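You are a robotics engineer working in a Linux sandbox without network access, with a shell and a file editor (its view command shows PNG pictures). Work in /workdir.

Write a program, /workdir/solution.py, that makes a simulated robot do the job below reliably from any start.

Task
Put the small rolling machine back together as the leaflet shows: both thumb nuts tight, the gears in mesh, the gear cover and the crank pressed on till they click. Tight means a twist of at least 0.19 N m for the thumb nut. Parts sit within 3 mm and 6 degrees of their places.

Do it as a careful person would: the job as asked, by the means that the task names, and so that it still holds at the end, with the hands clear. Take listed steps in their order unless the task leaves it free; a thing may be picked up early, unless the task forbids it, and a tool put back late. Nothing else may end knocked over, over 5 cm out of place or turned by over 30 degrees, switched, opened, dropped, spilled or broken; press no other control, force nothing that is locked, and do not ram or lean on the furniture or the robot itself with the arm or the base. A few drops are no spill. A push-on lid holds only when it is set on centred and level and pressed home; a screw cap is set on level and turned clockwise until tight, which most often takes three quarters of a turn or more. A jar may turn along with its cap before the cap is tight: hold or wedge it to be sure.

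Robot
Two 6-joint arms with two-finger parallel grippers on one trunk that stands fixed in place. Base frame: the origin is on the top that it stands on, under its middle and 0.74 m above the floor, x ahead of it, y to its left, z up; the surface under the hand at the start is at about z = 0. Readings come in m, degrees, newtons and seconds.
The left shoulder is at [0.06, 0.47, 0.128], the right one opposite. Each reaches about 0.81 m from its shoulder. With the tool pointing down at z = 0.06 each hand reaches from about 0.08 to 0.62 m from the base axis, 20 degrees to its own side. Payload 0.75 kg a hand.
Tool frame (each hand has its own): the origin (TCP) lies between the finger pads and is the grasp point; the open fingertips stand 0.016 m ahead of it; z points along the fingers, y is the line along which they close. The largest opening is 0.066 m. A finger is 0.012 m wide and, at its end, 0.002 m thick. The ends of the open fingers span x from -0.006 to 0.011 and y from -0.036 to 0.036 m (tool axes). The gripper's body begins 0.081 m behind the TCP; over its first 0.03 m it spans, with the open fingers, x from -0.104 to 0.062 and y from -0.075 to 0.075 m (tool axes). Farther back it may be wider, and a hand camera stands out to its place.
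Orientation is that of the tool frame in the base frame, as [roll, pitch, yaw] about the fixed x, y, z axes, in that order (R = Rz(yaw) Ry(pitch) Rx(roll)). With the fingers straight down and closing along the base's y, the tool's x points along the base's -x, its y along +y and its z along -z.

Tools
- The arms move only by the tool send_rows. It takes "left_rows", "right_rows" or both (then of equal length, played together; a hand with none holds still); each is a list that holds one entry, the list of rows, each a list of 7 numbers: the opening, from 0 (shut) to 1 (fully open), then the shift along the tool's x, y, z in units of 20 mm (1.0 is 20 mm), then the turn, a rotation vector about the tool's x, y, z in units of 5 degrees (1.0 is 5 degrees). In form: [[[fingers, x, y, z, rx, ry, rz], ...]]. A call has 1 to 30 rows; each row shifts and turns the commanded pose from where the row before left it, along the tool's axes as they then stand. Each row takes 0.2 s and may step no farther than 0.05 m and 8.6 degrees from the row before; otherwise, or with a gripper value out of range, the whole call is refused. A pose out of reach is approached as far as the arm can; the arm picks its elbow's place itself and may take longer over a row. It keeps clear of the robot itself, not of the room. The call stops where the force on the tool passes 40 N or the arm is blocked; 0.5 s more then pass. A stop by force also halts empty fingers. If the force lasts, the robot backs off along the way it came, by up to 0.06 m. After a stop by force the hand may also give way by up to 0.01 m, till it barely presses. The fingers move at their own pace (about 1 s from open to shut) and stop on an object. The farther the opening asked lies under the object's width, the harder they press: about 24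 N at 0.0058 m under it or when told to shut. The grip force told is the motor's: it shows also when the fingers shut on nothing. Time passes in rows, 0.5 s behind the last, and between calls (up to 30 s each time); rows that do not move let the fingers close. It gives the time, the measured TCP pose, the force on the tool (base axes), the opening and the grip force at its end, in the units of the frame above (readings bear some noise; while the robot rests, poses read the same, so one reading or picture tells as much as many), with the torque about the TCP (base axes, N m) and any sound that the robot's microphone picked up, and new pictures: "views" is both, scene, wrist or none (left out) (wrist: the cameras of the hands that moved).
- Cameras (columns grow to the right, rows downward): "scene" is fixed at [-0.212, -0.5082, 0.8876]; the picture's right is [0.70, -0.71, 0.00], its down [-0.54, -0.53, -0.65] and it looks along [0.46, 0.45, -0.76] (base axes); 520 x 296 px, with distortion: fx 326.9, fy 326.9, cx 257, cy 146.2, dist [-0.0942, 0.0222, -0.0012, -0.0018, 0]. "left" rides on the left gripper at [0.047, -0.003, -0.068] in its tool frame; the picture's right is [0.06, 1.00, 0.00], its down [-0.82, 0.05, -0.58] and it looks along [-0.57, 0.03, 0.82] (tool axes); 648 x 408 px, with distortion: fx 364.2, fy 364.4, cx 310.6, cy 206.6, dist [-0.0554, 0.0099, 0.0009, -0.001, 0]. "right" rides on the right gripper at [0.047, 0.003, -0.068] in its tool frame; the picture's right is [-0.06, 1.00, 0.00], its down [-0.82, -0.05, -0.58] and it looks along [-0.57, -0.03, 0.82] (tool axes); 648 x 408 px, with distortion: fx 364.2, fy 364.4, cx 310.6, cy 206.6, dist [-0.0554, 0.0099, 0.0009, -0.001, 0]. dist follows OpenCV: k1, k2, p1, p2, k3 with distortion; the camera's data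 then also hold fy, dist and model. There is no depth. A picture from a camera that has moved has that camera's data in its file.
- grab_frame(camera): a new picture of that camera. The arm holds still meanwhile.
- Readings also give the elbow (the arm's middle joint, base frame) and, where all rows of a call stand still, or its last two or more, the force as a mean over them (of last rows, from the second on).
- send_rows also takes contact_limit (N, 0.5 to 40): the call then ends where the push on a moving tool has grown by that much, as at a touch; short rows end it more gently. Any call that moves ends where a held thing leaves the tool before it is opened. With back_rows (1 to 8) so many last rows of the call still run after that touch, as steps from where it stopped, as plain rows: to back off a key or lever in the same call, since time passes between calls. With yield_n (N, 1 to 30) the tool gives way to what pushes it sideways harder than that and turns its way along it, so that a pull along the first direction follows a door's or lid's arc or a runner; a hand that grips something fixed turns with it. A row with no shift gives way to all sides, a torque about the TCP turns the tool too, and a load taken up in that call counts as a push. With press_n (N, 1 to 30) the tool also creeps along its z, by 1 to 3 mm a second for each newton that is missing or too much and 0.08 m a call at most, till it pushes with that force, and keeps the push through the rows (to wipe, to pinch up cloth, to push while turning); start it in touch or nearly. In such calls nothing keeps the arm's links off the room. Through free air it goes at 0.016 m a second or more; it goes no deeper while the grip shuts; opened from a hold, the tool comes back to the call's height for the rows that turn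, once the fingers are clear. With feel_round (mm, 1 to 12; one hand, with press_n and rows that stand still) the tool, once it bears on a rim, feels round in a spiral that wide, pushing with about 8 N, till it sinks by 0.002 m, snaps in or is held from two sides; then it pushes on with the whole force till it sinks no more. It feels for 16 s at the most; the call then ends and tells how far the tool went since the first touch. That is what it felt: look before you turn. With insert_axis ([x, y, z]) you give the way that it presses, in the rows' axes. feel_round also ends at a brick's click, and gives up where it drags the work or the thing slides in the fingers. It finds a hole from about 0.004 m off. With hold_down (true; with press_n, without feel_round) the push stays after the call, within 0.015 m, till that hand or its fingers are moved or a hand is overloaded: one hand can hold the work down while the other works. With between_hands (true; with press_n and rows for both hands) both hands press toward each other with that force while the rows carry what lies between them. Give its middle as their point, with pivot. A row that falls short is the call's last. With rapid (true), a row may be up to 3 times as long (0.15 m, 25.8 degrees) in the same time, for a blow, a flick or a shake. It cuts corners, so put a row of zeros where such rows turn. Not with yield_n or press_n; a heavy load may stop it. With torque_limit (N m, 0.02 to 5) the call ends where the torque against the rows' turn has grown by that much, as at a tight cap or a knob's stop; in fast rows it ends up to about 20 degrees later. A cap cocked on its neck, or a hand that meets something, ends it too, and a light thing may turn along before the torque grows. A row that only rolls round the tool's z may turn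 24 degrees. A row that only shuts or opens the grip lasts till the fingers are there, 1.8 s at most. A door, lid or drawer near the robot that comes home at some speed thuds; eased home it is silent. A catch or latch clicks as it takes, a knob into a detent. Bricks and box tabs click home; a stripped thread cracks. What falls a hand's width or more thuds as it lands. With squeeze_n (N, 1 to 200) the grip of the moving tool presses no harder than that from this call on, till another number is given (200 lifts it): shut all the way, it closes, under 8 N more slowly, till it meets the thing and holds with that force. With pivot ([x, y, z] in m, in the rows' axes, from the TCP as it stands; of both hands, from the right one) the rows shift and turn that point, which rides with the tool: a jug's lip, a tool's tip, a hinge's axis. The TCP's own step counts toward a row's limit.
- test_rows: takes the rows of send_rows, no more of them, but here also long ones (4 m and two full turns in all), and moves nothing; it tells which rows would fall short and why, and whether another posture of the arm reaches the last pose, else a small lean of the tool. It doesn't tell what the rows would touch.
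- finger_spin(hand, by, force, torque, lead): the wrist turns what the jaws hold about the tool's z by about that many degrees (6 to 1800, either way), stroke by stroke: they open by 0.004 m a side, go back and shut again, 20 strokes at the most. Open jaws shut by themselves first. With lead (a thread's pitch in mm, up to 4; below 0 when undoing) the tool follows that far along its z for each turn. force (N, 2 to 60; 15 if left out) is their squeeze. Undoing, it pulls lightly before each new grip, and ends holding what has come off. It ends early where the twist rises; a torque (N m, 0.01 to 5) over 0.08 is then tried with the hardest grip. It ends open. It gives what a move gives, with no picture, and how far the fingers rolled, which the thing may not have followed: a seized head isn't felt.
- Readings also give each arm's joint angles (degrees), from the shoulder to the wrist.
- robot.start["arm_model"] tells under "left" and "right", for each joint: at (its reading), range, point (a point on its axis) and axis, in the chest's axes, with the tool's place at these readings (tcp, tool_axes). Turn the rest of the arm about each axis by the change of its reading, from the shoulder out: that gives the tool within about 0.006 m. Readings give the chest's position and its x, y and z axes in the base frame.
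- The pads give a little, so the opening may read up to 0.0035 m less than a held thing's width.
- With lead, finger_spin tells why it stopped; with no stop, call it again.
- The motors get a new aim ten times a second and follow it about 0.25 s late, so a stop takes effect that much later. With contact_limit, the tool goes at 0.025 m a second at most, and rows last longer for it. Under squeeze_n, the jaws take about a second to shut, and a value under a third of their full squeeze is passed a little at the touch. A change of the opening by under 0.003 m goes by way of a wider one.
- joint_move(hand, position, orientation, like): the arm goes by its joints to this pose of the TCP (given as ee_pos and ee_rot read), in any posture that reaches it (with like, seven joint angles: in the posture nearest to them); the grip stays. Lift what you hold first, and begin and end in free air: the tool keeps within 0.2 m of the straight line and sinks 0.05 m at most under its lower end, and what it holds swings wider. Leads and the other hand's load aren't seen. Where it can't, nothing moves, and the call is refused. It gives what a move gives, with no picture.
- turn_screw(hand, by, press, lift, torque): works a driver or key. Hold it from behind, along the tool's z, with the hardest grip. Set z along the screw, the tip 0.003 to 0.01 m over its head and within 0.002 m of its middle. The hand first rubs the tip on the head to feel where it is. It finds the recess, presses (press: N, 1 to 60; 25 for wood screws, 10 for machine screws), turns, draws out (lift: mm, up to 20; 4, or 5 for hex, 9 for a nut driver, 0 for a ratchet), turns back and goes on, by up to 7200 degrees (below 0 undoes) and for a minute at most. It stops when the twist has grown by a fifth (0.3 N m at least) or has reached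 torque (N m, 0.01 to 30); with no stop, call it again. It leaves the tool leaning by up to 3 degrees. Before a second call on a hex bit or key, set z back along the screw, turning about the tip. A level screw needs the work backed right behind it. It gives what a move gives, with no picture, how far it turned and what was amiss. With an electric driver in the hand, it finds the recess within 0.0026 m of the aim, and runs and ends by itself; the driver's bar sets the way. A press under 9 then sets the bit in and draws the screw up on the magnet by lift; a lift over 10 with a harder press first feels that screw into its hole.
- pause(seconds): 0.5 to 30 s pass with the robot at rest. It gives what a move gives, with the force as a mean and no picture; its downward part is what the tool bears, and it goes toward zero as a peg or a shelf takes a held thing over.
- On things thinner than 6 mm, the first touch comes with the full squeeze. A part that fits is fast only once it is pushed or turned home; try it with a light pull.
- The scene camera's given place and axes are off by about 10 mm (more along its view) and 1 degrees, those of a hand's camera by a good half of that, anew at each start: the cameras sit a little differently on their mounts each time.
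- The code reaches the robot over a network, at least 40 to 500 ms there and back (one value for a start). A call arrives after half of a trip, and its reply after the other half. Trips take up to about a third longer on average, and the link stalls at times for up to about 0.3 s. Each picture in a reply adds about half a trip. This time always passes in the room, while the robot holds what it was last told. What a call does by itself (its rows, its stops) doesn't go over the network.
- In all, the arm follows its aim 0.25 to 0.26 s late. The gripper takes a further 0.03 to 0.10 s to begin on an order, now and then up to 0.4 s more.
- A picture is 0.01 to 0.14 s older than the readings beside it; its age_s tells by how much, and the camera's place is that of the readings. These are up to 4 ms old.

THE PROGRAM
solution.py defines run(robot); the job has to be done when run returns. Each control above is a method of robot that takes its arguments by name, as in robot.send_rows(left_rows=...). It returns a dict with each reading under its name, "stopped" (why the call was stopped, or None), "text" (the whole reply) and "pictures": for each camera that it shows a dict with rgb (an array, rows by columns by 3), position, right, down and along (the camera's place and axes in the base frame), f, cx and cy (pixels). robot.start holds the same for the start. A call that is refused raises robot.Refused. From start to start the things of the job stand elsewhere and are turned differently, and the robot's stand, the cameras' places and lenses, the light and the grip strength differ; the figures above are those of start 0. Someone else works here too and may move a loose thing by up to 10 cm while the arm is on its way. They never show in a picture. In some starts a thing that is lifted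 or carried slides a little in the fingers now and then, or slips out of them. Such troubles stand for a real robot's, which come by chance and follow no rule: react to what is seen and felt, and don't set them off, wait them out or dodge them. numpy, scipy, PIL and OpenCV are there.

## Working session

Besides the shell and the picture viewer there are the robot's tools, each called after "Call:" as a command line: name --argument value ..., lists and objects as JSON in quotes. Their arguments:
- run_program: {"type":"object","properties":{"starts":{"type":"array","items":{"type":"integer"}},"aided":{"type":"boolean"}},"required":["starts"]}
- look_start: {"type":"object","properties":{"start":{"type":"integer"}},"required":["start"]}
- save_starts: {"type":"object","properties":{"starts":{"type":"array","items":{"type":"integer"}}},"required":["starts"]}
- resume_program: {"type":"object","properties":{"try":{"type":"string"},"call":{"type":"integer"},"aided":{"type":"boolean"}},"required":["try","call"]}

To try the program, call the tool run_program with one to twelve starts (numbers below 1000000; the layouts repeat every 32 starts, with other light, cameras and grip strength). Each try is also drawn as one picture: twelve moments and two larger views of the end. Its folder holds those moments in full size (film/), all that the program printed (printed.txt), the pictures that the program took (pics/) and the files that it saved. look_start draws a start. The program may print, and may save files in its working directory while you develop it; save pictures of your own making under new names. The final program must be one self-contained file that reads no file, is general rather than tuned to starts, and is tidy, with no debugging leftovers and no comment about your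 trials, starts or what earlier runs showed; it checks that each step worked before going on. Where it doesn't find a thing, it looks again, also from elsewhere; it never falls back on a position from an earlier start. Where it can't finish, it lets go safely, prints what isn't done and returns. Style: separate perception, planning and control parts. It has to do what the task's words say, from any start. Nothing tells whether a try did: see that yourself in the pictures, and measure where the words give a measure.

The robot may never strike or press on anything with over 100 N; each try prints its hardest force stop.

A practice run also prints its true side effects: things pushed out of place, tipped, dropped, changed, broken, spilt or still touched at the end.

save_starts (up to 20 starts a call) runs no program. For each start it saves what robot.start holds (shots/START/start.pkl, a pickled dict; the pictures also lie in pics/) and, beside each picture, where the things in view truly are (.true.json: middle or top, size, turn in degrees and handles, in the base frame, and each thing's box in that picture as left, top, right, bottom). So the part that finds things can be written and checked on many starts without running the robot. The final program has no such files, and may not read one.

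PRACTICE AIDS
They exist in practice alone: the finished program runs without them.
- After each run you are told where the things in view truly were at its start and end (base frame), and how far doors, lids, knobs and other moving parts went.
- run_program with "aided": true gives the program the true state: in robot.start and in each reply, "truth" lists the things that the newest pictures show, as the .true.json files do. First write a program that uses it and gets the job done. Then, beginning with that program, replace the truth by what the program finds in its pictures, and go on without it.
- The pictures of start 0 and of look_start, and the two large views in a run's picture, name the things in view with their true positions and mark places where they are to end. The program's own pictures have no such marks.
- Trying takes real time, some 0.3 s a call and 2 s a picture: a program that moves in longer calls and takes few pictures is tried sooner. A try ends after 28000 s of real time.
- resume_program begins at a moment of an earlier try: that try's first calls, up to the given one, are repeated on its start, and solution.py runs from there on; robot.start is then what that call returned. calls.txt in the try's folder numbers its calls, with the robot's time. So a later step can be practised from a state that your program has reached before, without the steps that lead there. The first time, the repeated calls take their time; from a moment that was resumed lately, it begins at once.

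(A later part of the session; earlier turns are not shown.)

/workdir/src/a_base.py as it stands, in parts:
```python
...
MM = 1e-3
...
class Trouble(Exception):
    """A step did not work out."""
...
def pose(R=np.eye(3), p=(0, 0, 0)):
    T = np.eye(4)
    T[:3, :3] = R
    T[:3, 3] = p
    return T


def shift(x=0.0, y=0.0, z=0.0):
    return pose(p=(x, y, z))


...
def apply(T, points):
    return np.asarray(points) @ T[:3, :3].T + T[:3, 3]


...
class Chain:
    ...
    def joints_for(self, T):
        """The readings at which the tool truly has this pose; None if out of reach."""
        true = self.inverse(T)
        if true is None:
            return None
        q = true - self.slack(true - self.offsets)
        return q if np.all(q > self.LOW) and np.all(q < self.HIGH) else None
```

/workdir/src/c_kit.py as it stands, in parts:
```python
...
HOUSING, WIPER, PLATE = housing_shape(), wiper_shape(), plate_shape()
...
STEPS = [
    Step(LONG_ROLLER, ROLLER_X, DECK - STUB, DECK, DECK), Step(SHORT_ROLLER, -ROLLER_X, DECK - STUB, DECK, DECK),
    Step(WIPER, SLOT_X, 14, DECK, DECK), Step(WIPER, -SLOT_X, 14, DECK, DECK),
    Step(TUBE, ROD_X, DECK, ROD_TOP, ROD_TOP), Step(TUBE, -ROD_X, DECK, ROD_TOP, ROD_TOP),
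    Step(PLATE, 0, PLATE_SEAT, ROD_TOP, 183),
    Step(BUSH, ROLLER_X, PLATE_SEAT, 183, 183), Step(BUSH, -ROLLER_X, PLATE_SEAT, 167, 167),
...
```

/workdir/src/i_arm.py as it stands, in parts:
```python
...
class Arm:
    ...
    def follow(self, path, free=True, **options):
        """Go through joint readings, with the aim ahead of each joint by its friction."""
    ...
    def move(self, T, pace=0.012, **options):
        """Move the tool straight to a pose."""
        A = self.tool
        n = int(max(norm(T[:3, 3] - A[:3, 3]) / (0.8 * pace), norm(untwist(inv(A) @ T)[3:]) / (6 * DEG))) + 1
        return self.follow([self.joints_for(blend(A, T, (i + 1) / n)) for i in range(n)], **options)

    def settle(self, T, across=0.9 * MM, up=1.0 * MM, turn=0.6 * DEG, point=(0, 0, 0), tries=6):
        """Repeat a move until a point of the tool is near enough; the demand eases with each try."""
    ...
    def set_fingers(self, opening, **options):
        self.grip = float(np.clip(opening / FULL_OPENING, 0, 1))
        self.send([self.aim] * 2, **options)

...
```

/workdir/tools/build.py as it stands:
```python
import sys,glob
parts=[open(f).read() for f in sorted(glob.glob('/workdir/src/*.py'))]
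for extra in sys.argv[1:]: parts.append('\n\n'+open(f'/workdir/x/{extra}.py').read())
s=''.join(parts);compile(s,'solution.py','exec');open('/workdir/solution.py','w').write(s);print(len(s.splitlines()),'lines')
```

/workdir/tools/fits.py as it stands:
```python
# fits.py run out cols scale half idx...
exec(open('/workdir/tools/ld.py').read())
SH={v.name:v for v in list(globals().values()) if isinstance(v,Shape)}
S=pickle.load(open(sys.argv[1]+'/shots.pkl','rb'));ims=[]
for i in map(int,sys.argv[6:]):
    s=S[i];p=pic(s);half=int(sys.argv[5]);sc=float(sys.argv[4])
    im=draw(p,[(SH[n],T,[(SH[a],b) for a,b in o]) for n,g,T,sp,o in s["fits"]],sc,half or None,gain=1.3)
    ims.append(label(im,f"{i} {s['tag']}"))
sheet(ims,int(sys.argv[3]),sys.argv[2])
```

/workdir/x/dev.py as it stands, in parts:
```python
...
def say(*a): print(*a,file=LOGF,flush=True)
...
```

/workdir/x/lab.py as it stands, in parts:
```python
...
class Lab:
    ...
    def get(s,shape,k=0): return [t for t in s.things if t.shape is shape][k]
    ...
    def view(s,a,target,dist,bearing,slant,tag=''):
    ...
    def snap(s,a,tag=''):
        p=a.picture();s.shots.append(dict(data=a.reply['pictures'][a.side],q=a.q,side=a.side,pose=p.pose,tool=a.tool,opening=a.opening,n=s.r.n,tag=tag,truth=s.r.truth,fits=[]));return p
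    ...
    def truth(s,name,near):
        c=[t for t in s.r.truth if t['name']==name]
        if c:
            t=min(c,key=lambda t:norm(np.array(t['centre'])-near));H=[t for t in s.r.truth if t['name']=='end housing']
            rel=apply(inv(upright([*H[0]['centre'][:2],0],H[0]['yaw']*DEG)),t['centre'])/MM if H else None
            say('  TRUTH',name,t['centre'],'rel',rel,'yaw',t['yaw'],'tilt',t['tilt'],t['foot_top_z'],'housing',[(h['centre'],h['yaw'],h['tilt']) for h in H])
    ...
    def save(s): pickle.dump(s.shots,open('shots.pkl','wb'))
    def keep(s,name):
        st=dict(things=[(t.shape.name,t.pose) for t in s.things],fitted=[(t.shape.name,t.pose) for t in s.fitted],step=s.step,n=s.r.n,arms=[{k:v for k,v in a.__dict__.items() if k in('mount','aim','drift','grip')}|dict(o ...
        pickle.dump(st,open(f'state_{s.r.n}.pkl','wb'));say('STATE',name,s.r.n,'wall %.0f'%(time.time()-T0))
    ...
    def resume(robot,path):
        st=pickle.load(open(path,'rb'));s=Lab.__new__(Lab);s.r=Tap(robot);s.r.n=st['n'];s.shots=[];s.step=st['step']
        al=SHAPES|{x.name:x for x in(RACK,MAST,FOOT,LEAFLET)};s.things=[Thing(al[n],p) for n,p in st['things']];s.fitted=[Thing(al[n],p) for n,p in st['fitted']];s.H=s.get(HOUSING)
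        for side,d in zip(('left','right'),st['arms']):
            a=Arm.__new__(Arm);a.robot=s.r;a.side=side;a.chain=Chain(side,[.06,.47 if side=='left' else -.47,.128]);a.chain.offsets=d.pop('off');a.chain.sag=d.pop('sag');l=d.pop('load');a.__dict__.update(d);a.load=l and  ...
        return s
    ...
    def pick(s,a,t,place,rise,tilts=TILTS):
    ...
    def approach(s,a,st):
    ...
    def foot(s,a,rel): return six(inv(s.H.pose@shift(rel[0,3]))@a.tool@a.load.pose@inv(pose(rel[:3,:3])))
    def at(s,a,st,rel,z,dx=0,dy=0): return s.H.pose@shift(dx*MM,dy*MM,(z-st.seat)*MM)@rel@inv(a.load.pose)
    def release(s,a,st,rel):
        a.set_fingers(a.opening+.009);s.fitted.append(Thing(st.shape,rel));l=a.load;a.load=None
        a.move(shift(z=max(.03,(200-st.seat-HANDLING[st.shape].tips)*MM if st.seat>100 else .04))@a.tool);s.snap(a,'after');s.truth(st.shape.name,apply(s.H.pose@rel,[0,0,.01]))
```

View /workdir/v/a.png

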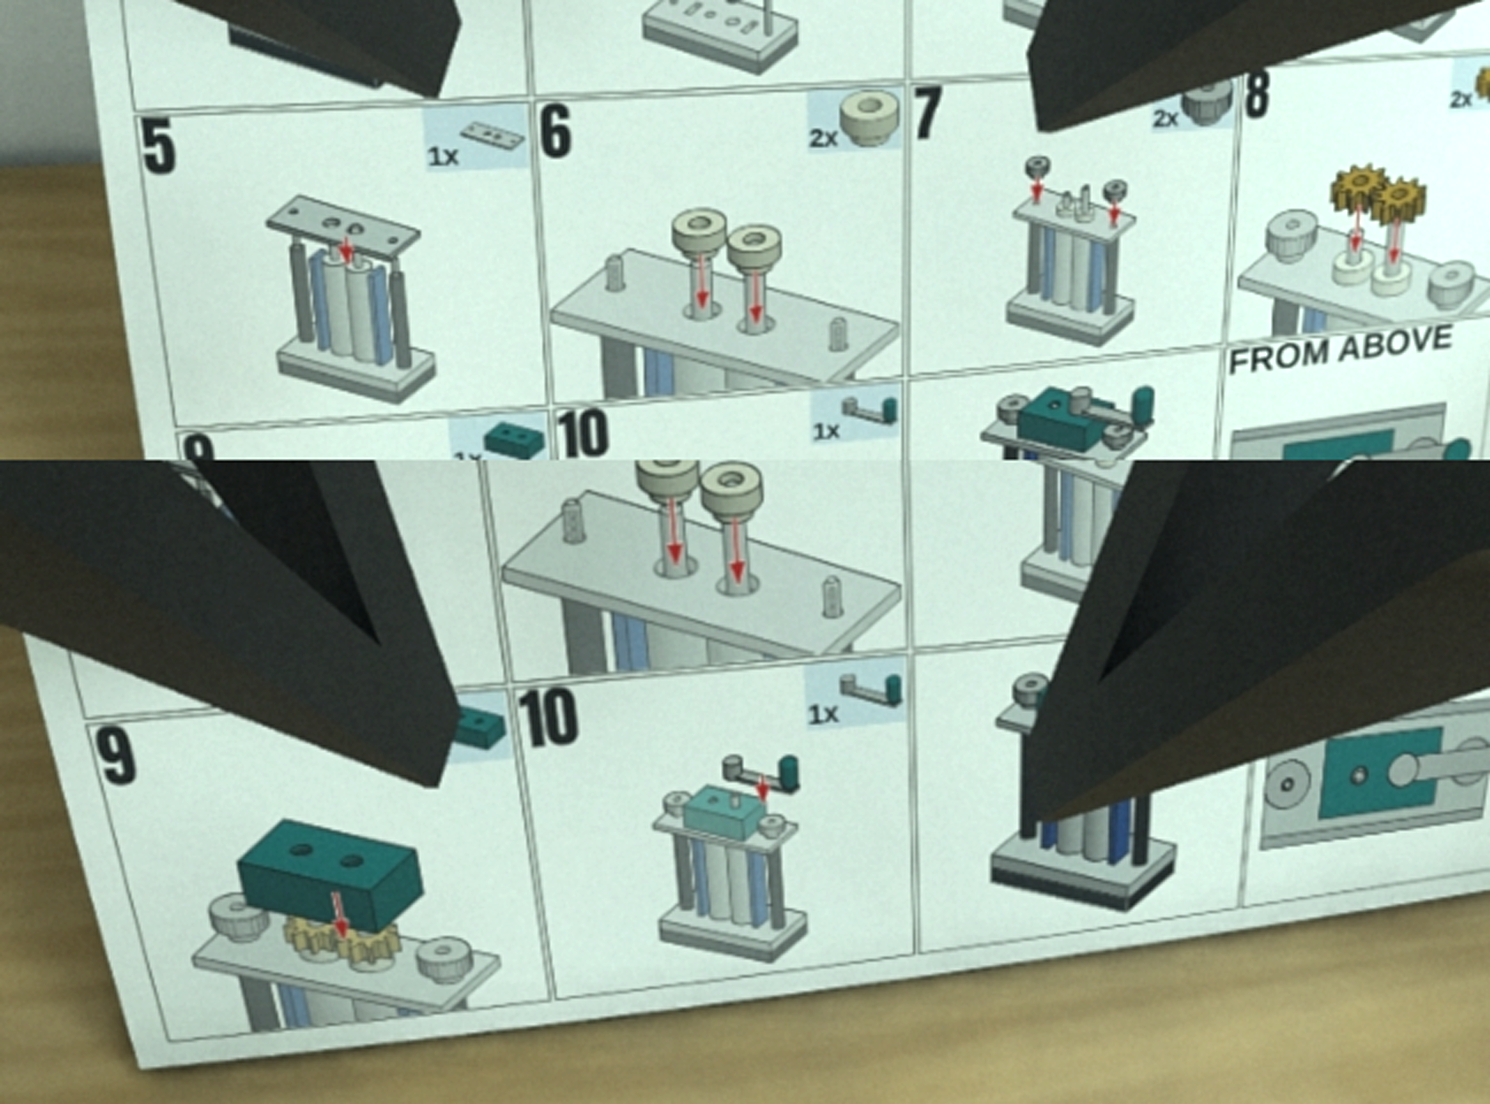

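```bash
cd /workdir && grep TRUTH runs/017_start17/log.txt | cut -c1-200
cat > x/e5.py <<'EOF'
def insert(s,a,st,rel,tries=6):
    pt=a.load.pose[:3,3]
    a.move(s.at(a,st,rel,st.start+8));say(' hover',s.foot(a,rel))
    if st.start>st.mouth:
        a.settle(s.at(a,st,rel,st.start+6),point=pt,up=2*MM)
        a.move(s.at(a,st,rel,st.mouth+6),pace=.003,contact_limit=8);say(' through',s.foot(a,rel),a.force,a.reply['stopped']);s.snap(a,'through')
    for k in range(tries):
        T=s.at(a,st,rel,st.mouth+3.5);a.move(T);n0=s.r.n;a.settle(T,.7*MM,1.5*MM,point=pt);say(' settled',s.r.n-n0,s.foot(a,rel),a.force)
        a.move(s.at(a,st,rel,st.mouth-6),pace=.003,free=False);f=s.foot(a,rel);say(' peck',k,f,a.force)
        if f[2]<st.mouth-3: break
    else: raise Trouble('not in')
    if st.seat+6<st.mouth-6: a.move(s.at(a,st,rel,st.seat+4),pace=.008,free=False,contact_limit=15);say(' near',s.foot(a,rel),a.force)
    a.move(s.at(a,st,rel,st.seat-4),pace=.003,free=False);say(' seat',s.foot(a,rel),a.force)
EOF
cat > x/e6.py <<'EOF'
def run(robot):
    s=Lab.resume(robot,'/workdir/runs/017_start17/state_149.pkl');L=a=s.L
    try:
        while s.step<7:
            s.keep(f'step {s.step}');st=STEPS[s.step]
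            if st.shape is PLATE:
                a.set_fingers(.066)
                for b,sl in((0,.1),(1.5,.6),(-1.5,.6),(0,.8)): s.view(a,s.get(PLATE).pose[:3,3],.17,b,sl,'plate')
            s.pick(L,s.get(st.shape),s.H.pose@shift(st.x*MM,0,st.seat*MM),(st.start-st.seat+8)*MM)
            s.keep('held')
            rel=s.approach(L,st);insert(s,L,st,rel);s.release(L,st,rel);s.step+=1
        s.keep('end')
    finally: s.save();print(time.time()-T0)
EOF
python tools/build.py dev lab e5 e6
```

```text
  TRUTH long roller [0.249, 0.128, 0.099] rel [13.04  0.14 99.  ] yaw 144.0 tilt 0 [0.015, 0.183] housing [([0.25, 0.141, 0.078], -95.0, 0)]
  TRUTH short roller [0.252, 0.153, 0.091] rel [-12.13   0.95  91.  ] yaw -169.0 tilt 0 [0.015, 0.167] housing [([0.25, 0.141, 0.078], -95.0, 0)]
  TRUTH blue wiper [0.248, 0.109, 0.074] rel [32.05  0.8  74.  ] yaw 85.0 tilt 0 [0.014, 0.134] housing [([0.25, 0.141, 0.078], -95.0, 0)]
  TRUTH blue wiper [0.253, 0.172, 0.074] rel [-31.14   0.29  74.  ] yaw -95.0 tilt 0 [0.014, 0.134] housing [([0.25, 0.141, 0.078], -95.0, 0)]
  TRUTH spacer tube [0.245, 0.087, 0.081] rel [54.23 -0.27 81.  ] yaw 12.0 tilt 0 [0.026, 0.136] housing [([0.25, 0.141, 0.078], -95.0, 0)]
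1218 lines
```

Call:
resume_program --try "017_start17" --call 149 --aided true

```text
start 17: the program ran to its end; ended at 350 s after 58 calls; force stops 0; side effects: none; picture: runs/019_start17/film.png
truly, at the start (base frame, m): end housing middle [0.25, 0.141, 0.078], turned -95.0 degrees; long roller middle [0.36, 0.412, 0.093], turned -99.0 degrees; short roller middle [0.351, 0.353, 0.085], turned -99.0 degrees; side plate middle [0.344, -0.045, 0.015], turned -96.0 degrees; blue wiper middle [0.291, 0.422, 0.066], turned -99.0 degrees; spacer tube middle [0.342, 0.293, 0.075], turned -99.0 degrees; nylon bush middle [0.355, 0.114, 0.007], turned 180.0 degrees; brass gear middle [0.43, 0.116, 0.005], turned -71.0 degrees; blue wiper middle [0.282, 0.363, 0.066], turned -99.0 degrees; spacer tube middle [0.273, 0.304, 0.075], turned -99.0 degrees; nylon bush middle [0.377, 0.184, 0.007], turned 162.0 degrees; brass gear middle [0.34, -0.15, 0.005], turned 96.0 degrees; thumb nut middle [0.073, 0.179, 0.009], turned 47.0 degrees; thumb nut middle [0.212, -0.076, 0.009], turned 35.0 degrees; gear cover middle [0.091, -0.154, 0.013], turned 176.0 degrees; crank middle [0.132, 0.122, 0.018], turned -87.0 degrees
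truly, at the end (base frame, m): end housing middle [0.25, 0.141, 0.078], turned -95.0 degrees; long roller middle [0.249, 0.128, 0.099], turned 142.0 degrees; short roller middle [0.252, 0.153, 0.091], turned -169.0 degrees; side plate middle [0.25, 0.14, 0.143], turned -95.0 degrees; nylon bush middle [0.355, 0.114, 0.007], turned 180.0 degrees; brass gear middle [0.43, 0.116, 0.005], turned -71.0 degrees; brass gear middle [0.34, -0.15, 0.005], turned 96.0 degrees; thumb nut middle [0.073, 0.179, 0.009], turned 47.0 degrees; thumb nut middle [0.212, -0.076, 0.009], turned 35.0 degrees; gear cover middle [0.091, -0.154, 0.013], turned 176.0 degrees; crank middle [0.132, 0.122, 0.018], turned -87.0 degrees; clear barrel middle [0.29, -0.46, 0.056], turned -90.0 degrees; knurled head middle [0.28, -0.38, 0.011], turned -90.0 degrees; teal end cap middle [0.27, -0.315, 0.008], turned 90.0 degrees; brass die middle [0.19, -0.47, 0.006], turned -90.0 degrees; seal ring middle [0.19, -0.405, 0.004], turned -90.0 degrees
65.9718599319458
```

```bash
cd /workdir && cut -c1-200 runs/019_start17/log.txt; python tools/fits.py runs/019_start17 v/a.png 3 0.8 0 5 6 7 8 9 10 11 12 13
```

```text
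STATE step 5 149 wall 1
  loc 0 far spacer tube 0.93 124 [-1.74  0.63 -0.25 -0.15  0.07 -0.  ] sd [0.1  0.14 0.53 0.09 0.06 0.  ]
grip [   0.5     0.87  102.     90.   -155.88   -0.  ]
  loc 1 near spacer tube 0.92 124 [ 0.12 -0.3   0.29  0.04  0.03 -0.02] sd [0.07 0.09 0.29 0.06 0.05 0.2 ]
pick spacer tube calls 3 err [-0.16  0.31 -0.44  0.    0.1  -0.15] after [-0.24 -0.27  0.27  0.2   0.21 -0.05] open 0.0118 grip 29.0 F [0.4 0.5 3.7]
  loc 2 hand spacer tube 0.91 90 [-0.24  0.75 -0.06  0.27  0.33  0.  ] sd [0.06 0.07 0.21 0.07 0.05 0.5 ]
     in hand change [-0.41 -0.17  0.06 -0.42 -0.07 -0.  ] foot [-0.53  0.58  0.06]
STATE held 160 wall 12
  loc 3 hand spacer tube 0.88 93 [ 0.24  0.02 -0.96 -0.4   0.09 -0.  ] sd [0.06 0.08 0.19 0.06 0.04 0.5 ]
     in hand change [-0.84  0.01  0.96  0.12  0.39  0.  ] foot [-0.14 -0.19  0.96]
  loc 3 machine end housing 0.82 109 [1.65 0.62 0.35 0.21 0.37 0.02] sd [0.31 0.1  0.28 0.05 0.12 0.11]
 hover [ -0.27   1.17 163.4   -0.02   0.03   0.12]
 settled 1 [  0.17  -0.51 159.52   0.09   0.13  -0.09] [ 0.  -1.5  1.2]
 peck 0 [ -0.11   0.13 150.41  -0.13  -0.26   0.28] [ 1.5 -0.9  1.3]
 near [ 0.54  0.27 31.24  0.15 -0.3   0.  ] [ 1.2 -0.3  1.6]
 seat [ 1.91  0.99 25.24  0.23 -0.51  0.09] [-0.5  0.3  9.6]
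  TRUTH spacer tube [0.255, 0.194, 0.081] rel [-53.23   0.36  81.  ] yaw -154.0 tilt 0 [0.026, 0.136] housing [([0.25, 0.141, 0.078], -95.0, 0)]
STATE step 6 171 wall 28
  loc 9 far side plate 1.0 161 [-1.43  4.7   0.1   0.12  0.16  0.11] sd [0.04 0.04 0.11 0.17 0.1  0.05]
grip [ -0.89   0.    12.63   0.   168.     0.  ]
  loc 10 near side plate 0.89 141 [ 0.45  0.06 -0.49  0.02 -0.41  0.07] sd [0.05 0.02 0.07 0.15 0.06 0.04]
pick side plate calls 6 err [ 0.79 -0.21 -0.9   0.11  0.05 -0.1 ] after [-0.15  0.48 -0.82 -0.08 -0.16 -0.1 ] open 0.0533 grip 28.7 F [-0.6  1.4  1.2]
  loc 11 hand side plate 0.81 133 [ 0.49 -0.04  0.46 -0.03 -0.09 -0.08] sd [0.05 0.02 0.05 0.13 0.04 0.04]
     in hand change [-0.56 -0.03 -0.35  0.05 -0.09  0.07] foot [-0.58 -0.04 -0.35]
STATE held 194 wall 50
  loc 12 hand side plate 0.8 133 [-0.05 -0.02  0.08  0.02  0.05  0.02] sd [0.06 0.02 0.06 0.13 0.05 0.04]
     in hand change [ 0.02 -0.03 -0.09 -0.03  0.04 -0.02] foot [ 0.03 -0.02 -0.09]
  loc 12 machine end housing 0.0 0 [0. 0. 0. 0. 0. 0.] sd [2.02 2.02 1.   0.3  0.3  1.  ]
 hover [ -0.27   0.21 193.05   0.06  -0.11   0.07]
 through [  0.26   0.45 163.52   0.06  -0.01   0.01] [0.9 0.6 0.5] None
 settled 0 [  0.18   0.44 160.62   0.06  -0.01  -0.  ] [ 0.8 -1.6  0.3]
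 peck 0 [  0.23   0.37 148.79  -0.03   0.09  -0.05] [-1.   1.2  0.3]
 near [  0.21   0.78 141.21   0.15  -0.22   0.07] [0.3 1.1 8.4]
 seat [  0.38   0.79 141.17   0.71  -0.94  -0.01] [-3.1  5.3 15.9]
  TRUTH side plate [0.25, 0.14, 0.143] rel [  1.     0.09 143.  ] yaw -95.0 tilt 0 [0.14, 0.146] housing [([0.25, 0.141, 0.078], -95.0, 0)]
STATE end 207 wall 66
```

View /workdir/v/a.png

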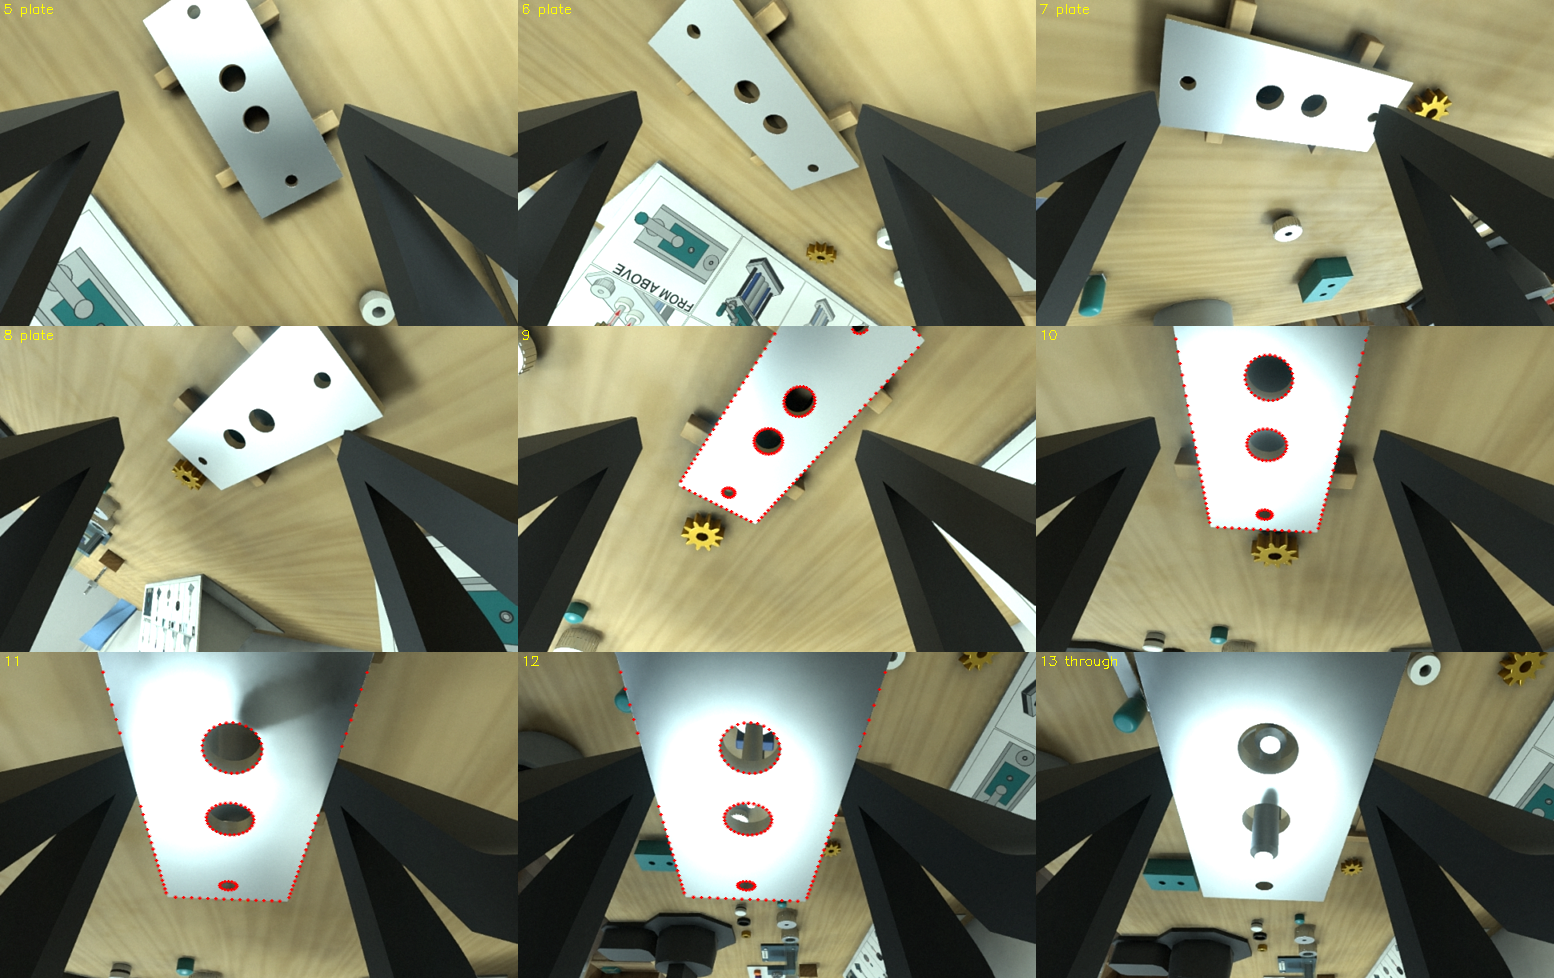

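View /workdir/runs/019_start17/film.png

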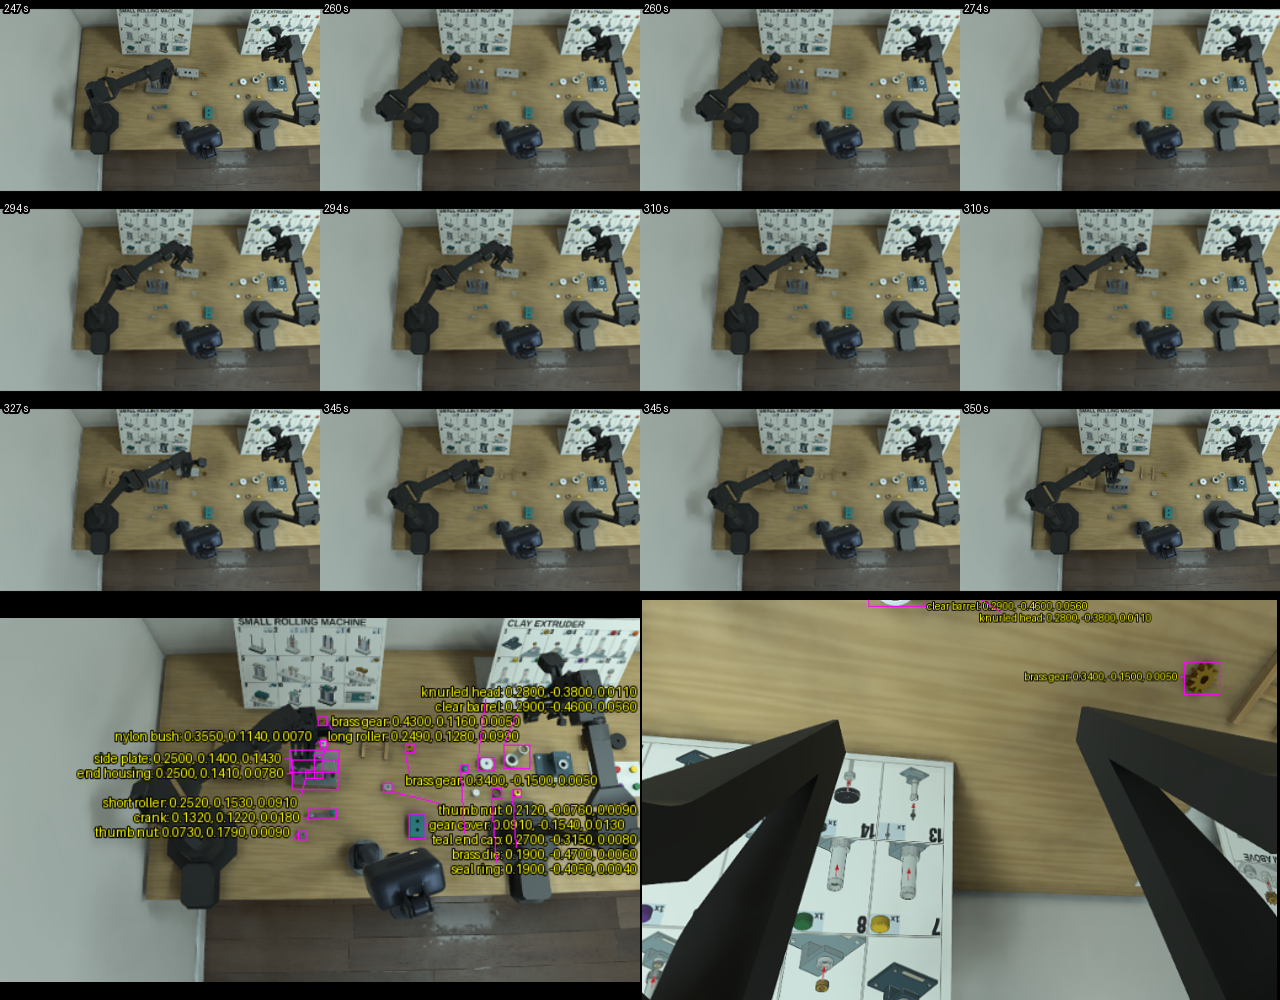

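```bash
cd /workdir && cat > x/e7.py <<'EOF'
def run(robot):
    s=Lab.resume(robot,'/workdir/runs/019_start17/state_207.pkl');L=a=s.L
    try:
        a.set_fingers(.066)
        for b,sl,d in((0,.1,.13),(0,1.1,.14),(.6,1.3,.14),(-.6,1.3,.14),(1.5,1.2,.14),(-1.5,1.2,.14)):
            try: s.view(a,apply(s.H.pose,[0,0,.14]),d,b,sl,'m')
            except Trouble as e: say(e)
        s.truth('side plate',s.H.pose[:3,3])
    finally: s.save();print(time.time()-T0)
EOF
python tools/build.py dev lab e5 e7
```

```text
1214 lines
```

Call:
resume_program --try "019_start17" --call 207 --aided true

```text
start 17: the program ran to its end; ended at 388 s after 15 calls; force stops 0; side effects: none; picture: runs/020_start17/film.png
truly, at the start (base frame, m): end housing middle [0.25, 0.141, 0.078], turned -95.0 degrees; long roller middle [0.36, 0.412, 0.093], turned -99.0 degrees; short roller middle [0.351, 0.353, 0.085], turned -99.0 degrees; side plate middle [0.344, -0.045, 0.015], turned -96.0 degrees; blue wiper middle [0.291, 0.422, 0.066], turned -99.0 degrees; spacer tube middle [0.342, 0.293, 0.075], turned -99.0 degrees; nylon bush middle [0.355, 0.114, 0.007], turned 180.0 degrees; brass gear middle [0.43, 0.116, 0.005], turned -71.0 degrees; blue wiper middle [0.282, 0.363, 0.066], turned -99.0 degrees; spacer tube middle [0.273, 0.304, 0.075], turned -99.0 degrees; nylon bush middle [0.377, 0.184, 0.007], turned 162.0 degrees; brass gear middle [0.34, -0.15, 0.005], turned 96.0 degrees; thumb nut middle [0.073, 0.179, 0.009], turned 47.0 degrees; thumb nut middle [0.212, -0.076, 0.009], turned 35.0 degrees; gear cover middle [0.091, -0.154, 0.013], turned 176.0 degrees; crank middle [0.132, 0.122, 0.018], turned -87.0 degrees
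truly, at the end (base frame, m): end housing middle [0.25, 0.141, 0.078], turned -95.0 degrees; long roller middle [0.249, 0.128, 0.099], turned 142.0 degrees; short roller middle [0.252, 0.153, 0.091], turned -169.0 degrees; side plate middle [0.25, 0.14, 0.143], turned -95.0 degrees; blue wiper middle [0.248, 0.109, 0.074], turned 85.0 degrees; spacer tube middle [0.245, 0.087, 0.081], turned 12.0 degrees; nylon bush middle [0.355, 0.114, 0.007], turned 180.0 degrees; brass gear middle [0.43, 0.116, 0.005], turned -71.0 degrees; blue wiper middle [0.253, 0.172, 0.074], turned -95.0 degrees; spacer tube middle [0.255, 0.194, 0.081], turned -154.0 degrees; brass gear middle [0.34, -0.15, 0.005], turned 96.0 degrees; thumb nut middle [0.073, 0.179, 0.009], turned 47.0 degrees; thumb nut middle [0.212, -0.076, 0.009], turned 35.0 degrees; gear cover middle [0.091, -0.154, 0.013], turned 176.0 degrees; crank middle [0.132, 0.122, 0.018], turned -87.0 degrees; pine parts block middle [0.312, 0.36, 0.02], turned -98.0 degrees
78.9748330116272
```

```bash
cd /workdir && cat runs/020_start17/log.txt; python tools/fits.py runs/020_start17 v/a.png 3 0.8 0 0 1 2 3 4 5
```

```text
  TRUTH side plate [0.25, 0.14, 0.143] rel [  1.     0.09 143.  ] yaw -95.0 tilt 0 [0.14, 0.146] housing [([0.25, 0.141, 0.078], -95.0, 0)]
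```

View /workdir/v/a.png

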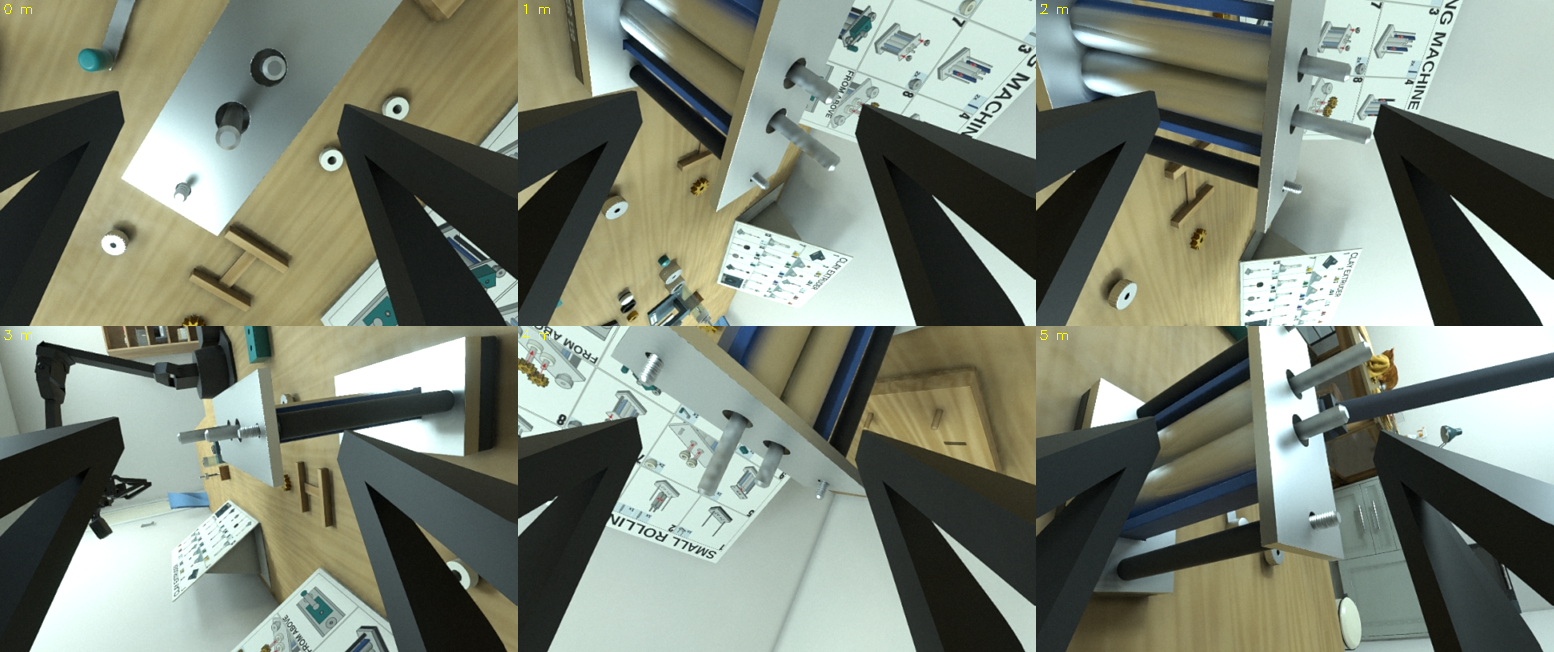

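```bash
cd /workdir && cat >> x/e5.py <<'EOF'
def wiggle(s,a,st,rel,z,r1=2.0,n=17):
    a.follow([a.joints_for(s.at(a,st,rel,z,r*np.cos(k),r*np.sin(k))) for k,r in zip(np.arange(n+1)*np.pi/4,np.r_[np.linspace(1,r1,n),0])],free=False);say('   wig',s.foot(a,rel),a.force)
EOF
cat > x/e7.py <<'EOF'
def run(robot):
    s=Lab.resume(robot,'/workdir/runs/019_start17/state_194.pkl');L=a=s.L
    try:
        st=STEPS[6];rel=s.approach(a,st);pt=a.load.pose[:3,3]
        a.move(s.at(a,st,rel,st.start+8));a.settle(s.at(a,st,rel,st.start+6),point=pt,up=2*MM)
        T=s.at(a,st,rel,st.mouth+3.5);a.move(T);a.settle(T,.7*MM,1.5*MM,point=pt);a.move(s.at(a,st,rel,146),pace=.003,free=False)
        for dx,dy in((0,0),(0,0),(.8,0),(-.8,0),(0,.8),(0,-.8),(2,0),(0,2)):
            T=s.at(a,st,rel,144,dx,dy);a.move(T);a.settle(T,.6*MM,1.5*MM,point=pt,tries=3);say(dx,dy,'settled',s.foot(a,rel),a.force)
            a.move(s.at(a,st,rel,135,dx,dy),pace=.002,free=False);say('  down',s.foot(a,rel),a.force)
            if s.foot(a,rel)[2]>138.5: wiggle(s,a,st,rel,135)
        s.release(a,st,rel);s.step+=1;s.keep('end')
    finally: s.save();print(time.time()-T0)
EOF
python tools/build.py dev lab e5 e7; python - <<'EOF'
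import cv2,pickle,numpy as np
S=pickle.load(open('/workdir/runs/020_start17/shots.pkl','rb'))
a=S[3]['data']['rgb'][60:200,220:420,::-1];b=S[5]['data']['rgb'][180:320,220:420,::-1]
cv2.imwrite('/workdir/v/a.png',cv2.resize(np.hstack([a,b]),None,fx=3.5,fy=3.5,interpolation=cv2.INTER_CUBIC))
EOF
```

```text
1219 lines
```

Call:
resume_program --try "019_start17" --call 194 --aided true

```text
start 17: the program ran to its end; ended at 407 s after 41 calls; force stops 0; side effects: none; picture: runs/021_start17/film.png
truly, at the start (base frame, m): end housing middle [0.25, 0.141, 0.078], turned -95.0 degrees; long roller middle [0.36, 0.412, 0.093], turned -99.0 degrees; short roller middle [0.351, 0.353, 0.085], turned -99.0 degrees; side plate middle [0.344, -0.045, 0.015], turned -96.0 degrees; blue wiper middle [0.291, 0.422, 0.066], turned -99.0 degrees; spacer tube middle [0.342, 0.293, 0.075], turned -99.0 degrees; nylon bush middle [0.355, 0.114, 0.007], turned 180.0 degrees; brass gear middle [0.43, 0.116, 0.005], turned -71.0 degrees; blue wiper middle [0.282, 0.363, 0.066], turned -99.0 degrees; spacer tube middle [0.273, 0.304, 0.075], turned -99.0 degrees; nylon bush middle [0.377, 0.184, 0.007], turned 162.0 degrees; brass gear middle [0.34, -0.15, 0.005], turned 96.0 degrees; thumb nut middle [0.073, 0.179, 0.009], turned 47.0 degrees; thumb nut middle [0.212, -0.076, 0.009], turned 35.0 degrees; gear cover middle [0.091, -0.154, 0.013], turned 176.0 degrees; crank middle [0.132, 0.122, 0.018], turned -87.0 degrees
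truly, at the end (base frame, m): end housing middle [0.25, 0.14, 0.078], turned -95.0 degrees; long roller middle [0.249, 0.127, 0.099], turned 142.0 degrees; short roller middle [0.252, 0.153, 0.091], turned -169.0 degrees; side plate middle [0.25, 0.139, 0.139], turned -95.0 degrees; nylon bush middle [0.355, 0.114, 0.007], turned 180.0 degrees; brass gear middle [0.43, 0.116, 0.005], turned -71.0 degrees; brass gear middle [0.34, -0.15, 0.005], turned 96.0 degrees; thumb nut middle [0.073, 0.179, 0.009], turned 47.0 degrees; thumb nut middle [0.212, -0.076, 0.009], turned 35.0 degrees; gear cover middle [0.091, -0.154, 0.013], turned 176.0 degrees; crank middle [0.132, 0.122, 0.018], turned -87.0 degrees; clear barrel middle [0.29, -0.46, 0.056], turned -90.0 degrees; knurled head middle [0.28, -0.38, 0.011], turned -90.0 degrees; teal end cap middle [0.27, -0.315, 0.008], turned 90.0 degrees; brass die middle [0.19, -0.47, 0.006], turned -90.0 degrees; seal ring middle [0.19, -0.405, 0.004], turned -90.0 degrees
132.9690215587616
```

View /workdir/v/a.png

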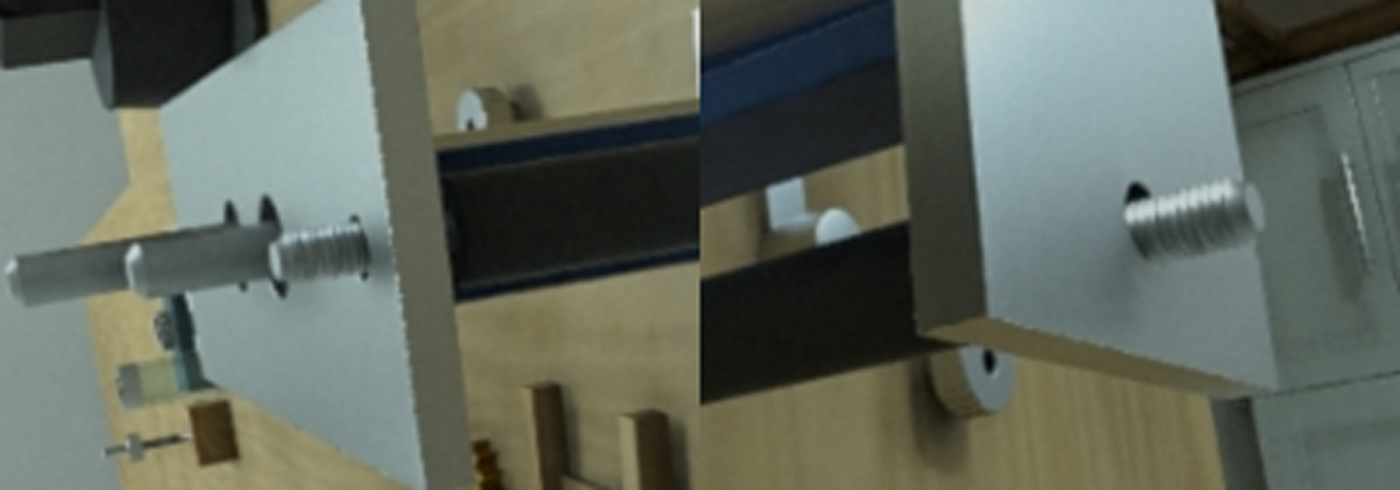

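```bash
cd /workdir && cut -c1-200 runs/021_start17/log.txt; ls runs/021_start17
```

```text
  loc 0 hand side plate 0.79 135 [ 0.41 -0.02  0.08 -0.04  0.25 -0.02] sd [0.06 0.02 0.04 0.15 0.04 0.03]
     in hand change [-0.47 -0.01  0.02  0.04  0.25  0.01] foot [-0.42 -0.02  0.01]
  loc 0 machine end housing 0.0 0 [0. 0. 0. 0. 0. 0.] sd [2.02 2.02 1.   0.3  0.3  1.  ]
0 0 settled [ -0.07  -0.07 145.01   0.09  -0.1   -0.16] [-1.  -0.1 -0.3]
  down [  0.2    0.96 137.01   0.28  -0.12  -0.04] [0.3 2.7 8.9]
0 0 settled [ -0.4    0.1  144.     0.09  -0.    -0.16] [-0.6  0.6 -0.5]
  down [  0.45   0.42 136.99  -0.02  -0.2   -0.1 ] [0.6 0.5 3.8]
0.8 0 settled [  0.56   0.03 143.38  -0.2    0.2    0.08] [ 0.7 -0.4 -1.5]
  down [  0.77   0.74 141.14   0.37  -0.42  -0.11] [-1.2  3.2  9.5]
   wig [  0.76   0.37 141.16   0.55  -0.63  -0.07] [-0.6 -1.   3.2]
-0.8 0 settled [ -0.9    0.16 145.01   0.09  -0.1   -0.16] [-1.4  1.3 -3.1]
  down [  0.59   1.14 141.05   0.45  -0.72   0.01] [-0.4  3.4 10.1]
   wig [  0.35   0.93 139.04   0.56  -0.33  -0.17] [-0.7  0.2 -0.6]
0 0.8 settled [ -0.19   1.22 144.7   -0.01  -0.1    0.22] [-1.8  0.7 -2.3]
  down [  0.7    1.42 140.83   0.27  -0.41  -0.03] [-1.9  4.8 11.6]
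   wig [  0.73   0.23 137.04   0.47  -0.32  -0.2 ] [ 1.2 -0.8  0.9]
0 -0.8 settled [ -0.21  -0.45 144.23   0.28  -0.12  -0.12] [ 2.2  0.4 -2.4]
  down [  0.78  -0.08 140.52   0.28  -0.12  -0.13] [-1.1  3.6 11.3]
   wig [  0.19  -0.07 136.61   0.18  -0.11  -0.26] [ 1.3 -1.2 -0.3]
2 0 settled [  1.02   0.73 144.1    0.1    0.19  -0.06] [ 0.4  2.5 -0.3]
  down [  1.43   0.56 140.62   0.18  -0.11   0.05] [-1.5  6.8 10.2]
   wig [  1.62   0.51 140.67   0.44  -1.02   0.11] [0.5 1.1 2.1]
0 2 settled [  0.58   1.43 144.18  -0.21  -0.09  -0.02] [-0.2 -0.5 -1.4]
  down [  1.28   1.6  140.61  -0.03  -0.5   -0.09] [-3.6  4.6  9.6]
   wig [  1.49   1.26 140.67   0.75  -0.63  -0.23] [-0.9  0.3  4.4]
  TRUTH side plate [0.25, 0.139, 0.139] rel [  1.     0.09 139.  ] yaw -95.0 tilt 0 [0.136, 0.142] housing [([0.25, 0.14, 0.078], -95.0, 0)]
STATE end 235 wall 133
calls.txt
film
film.png
log.txt
pics
printed.txt
shots.pkl
solution.py
state_235.pkl
```

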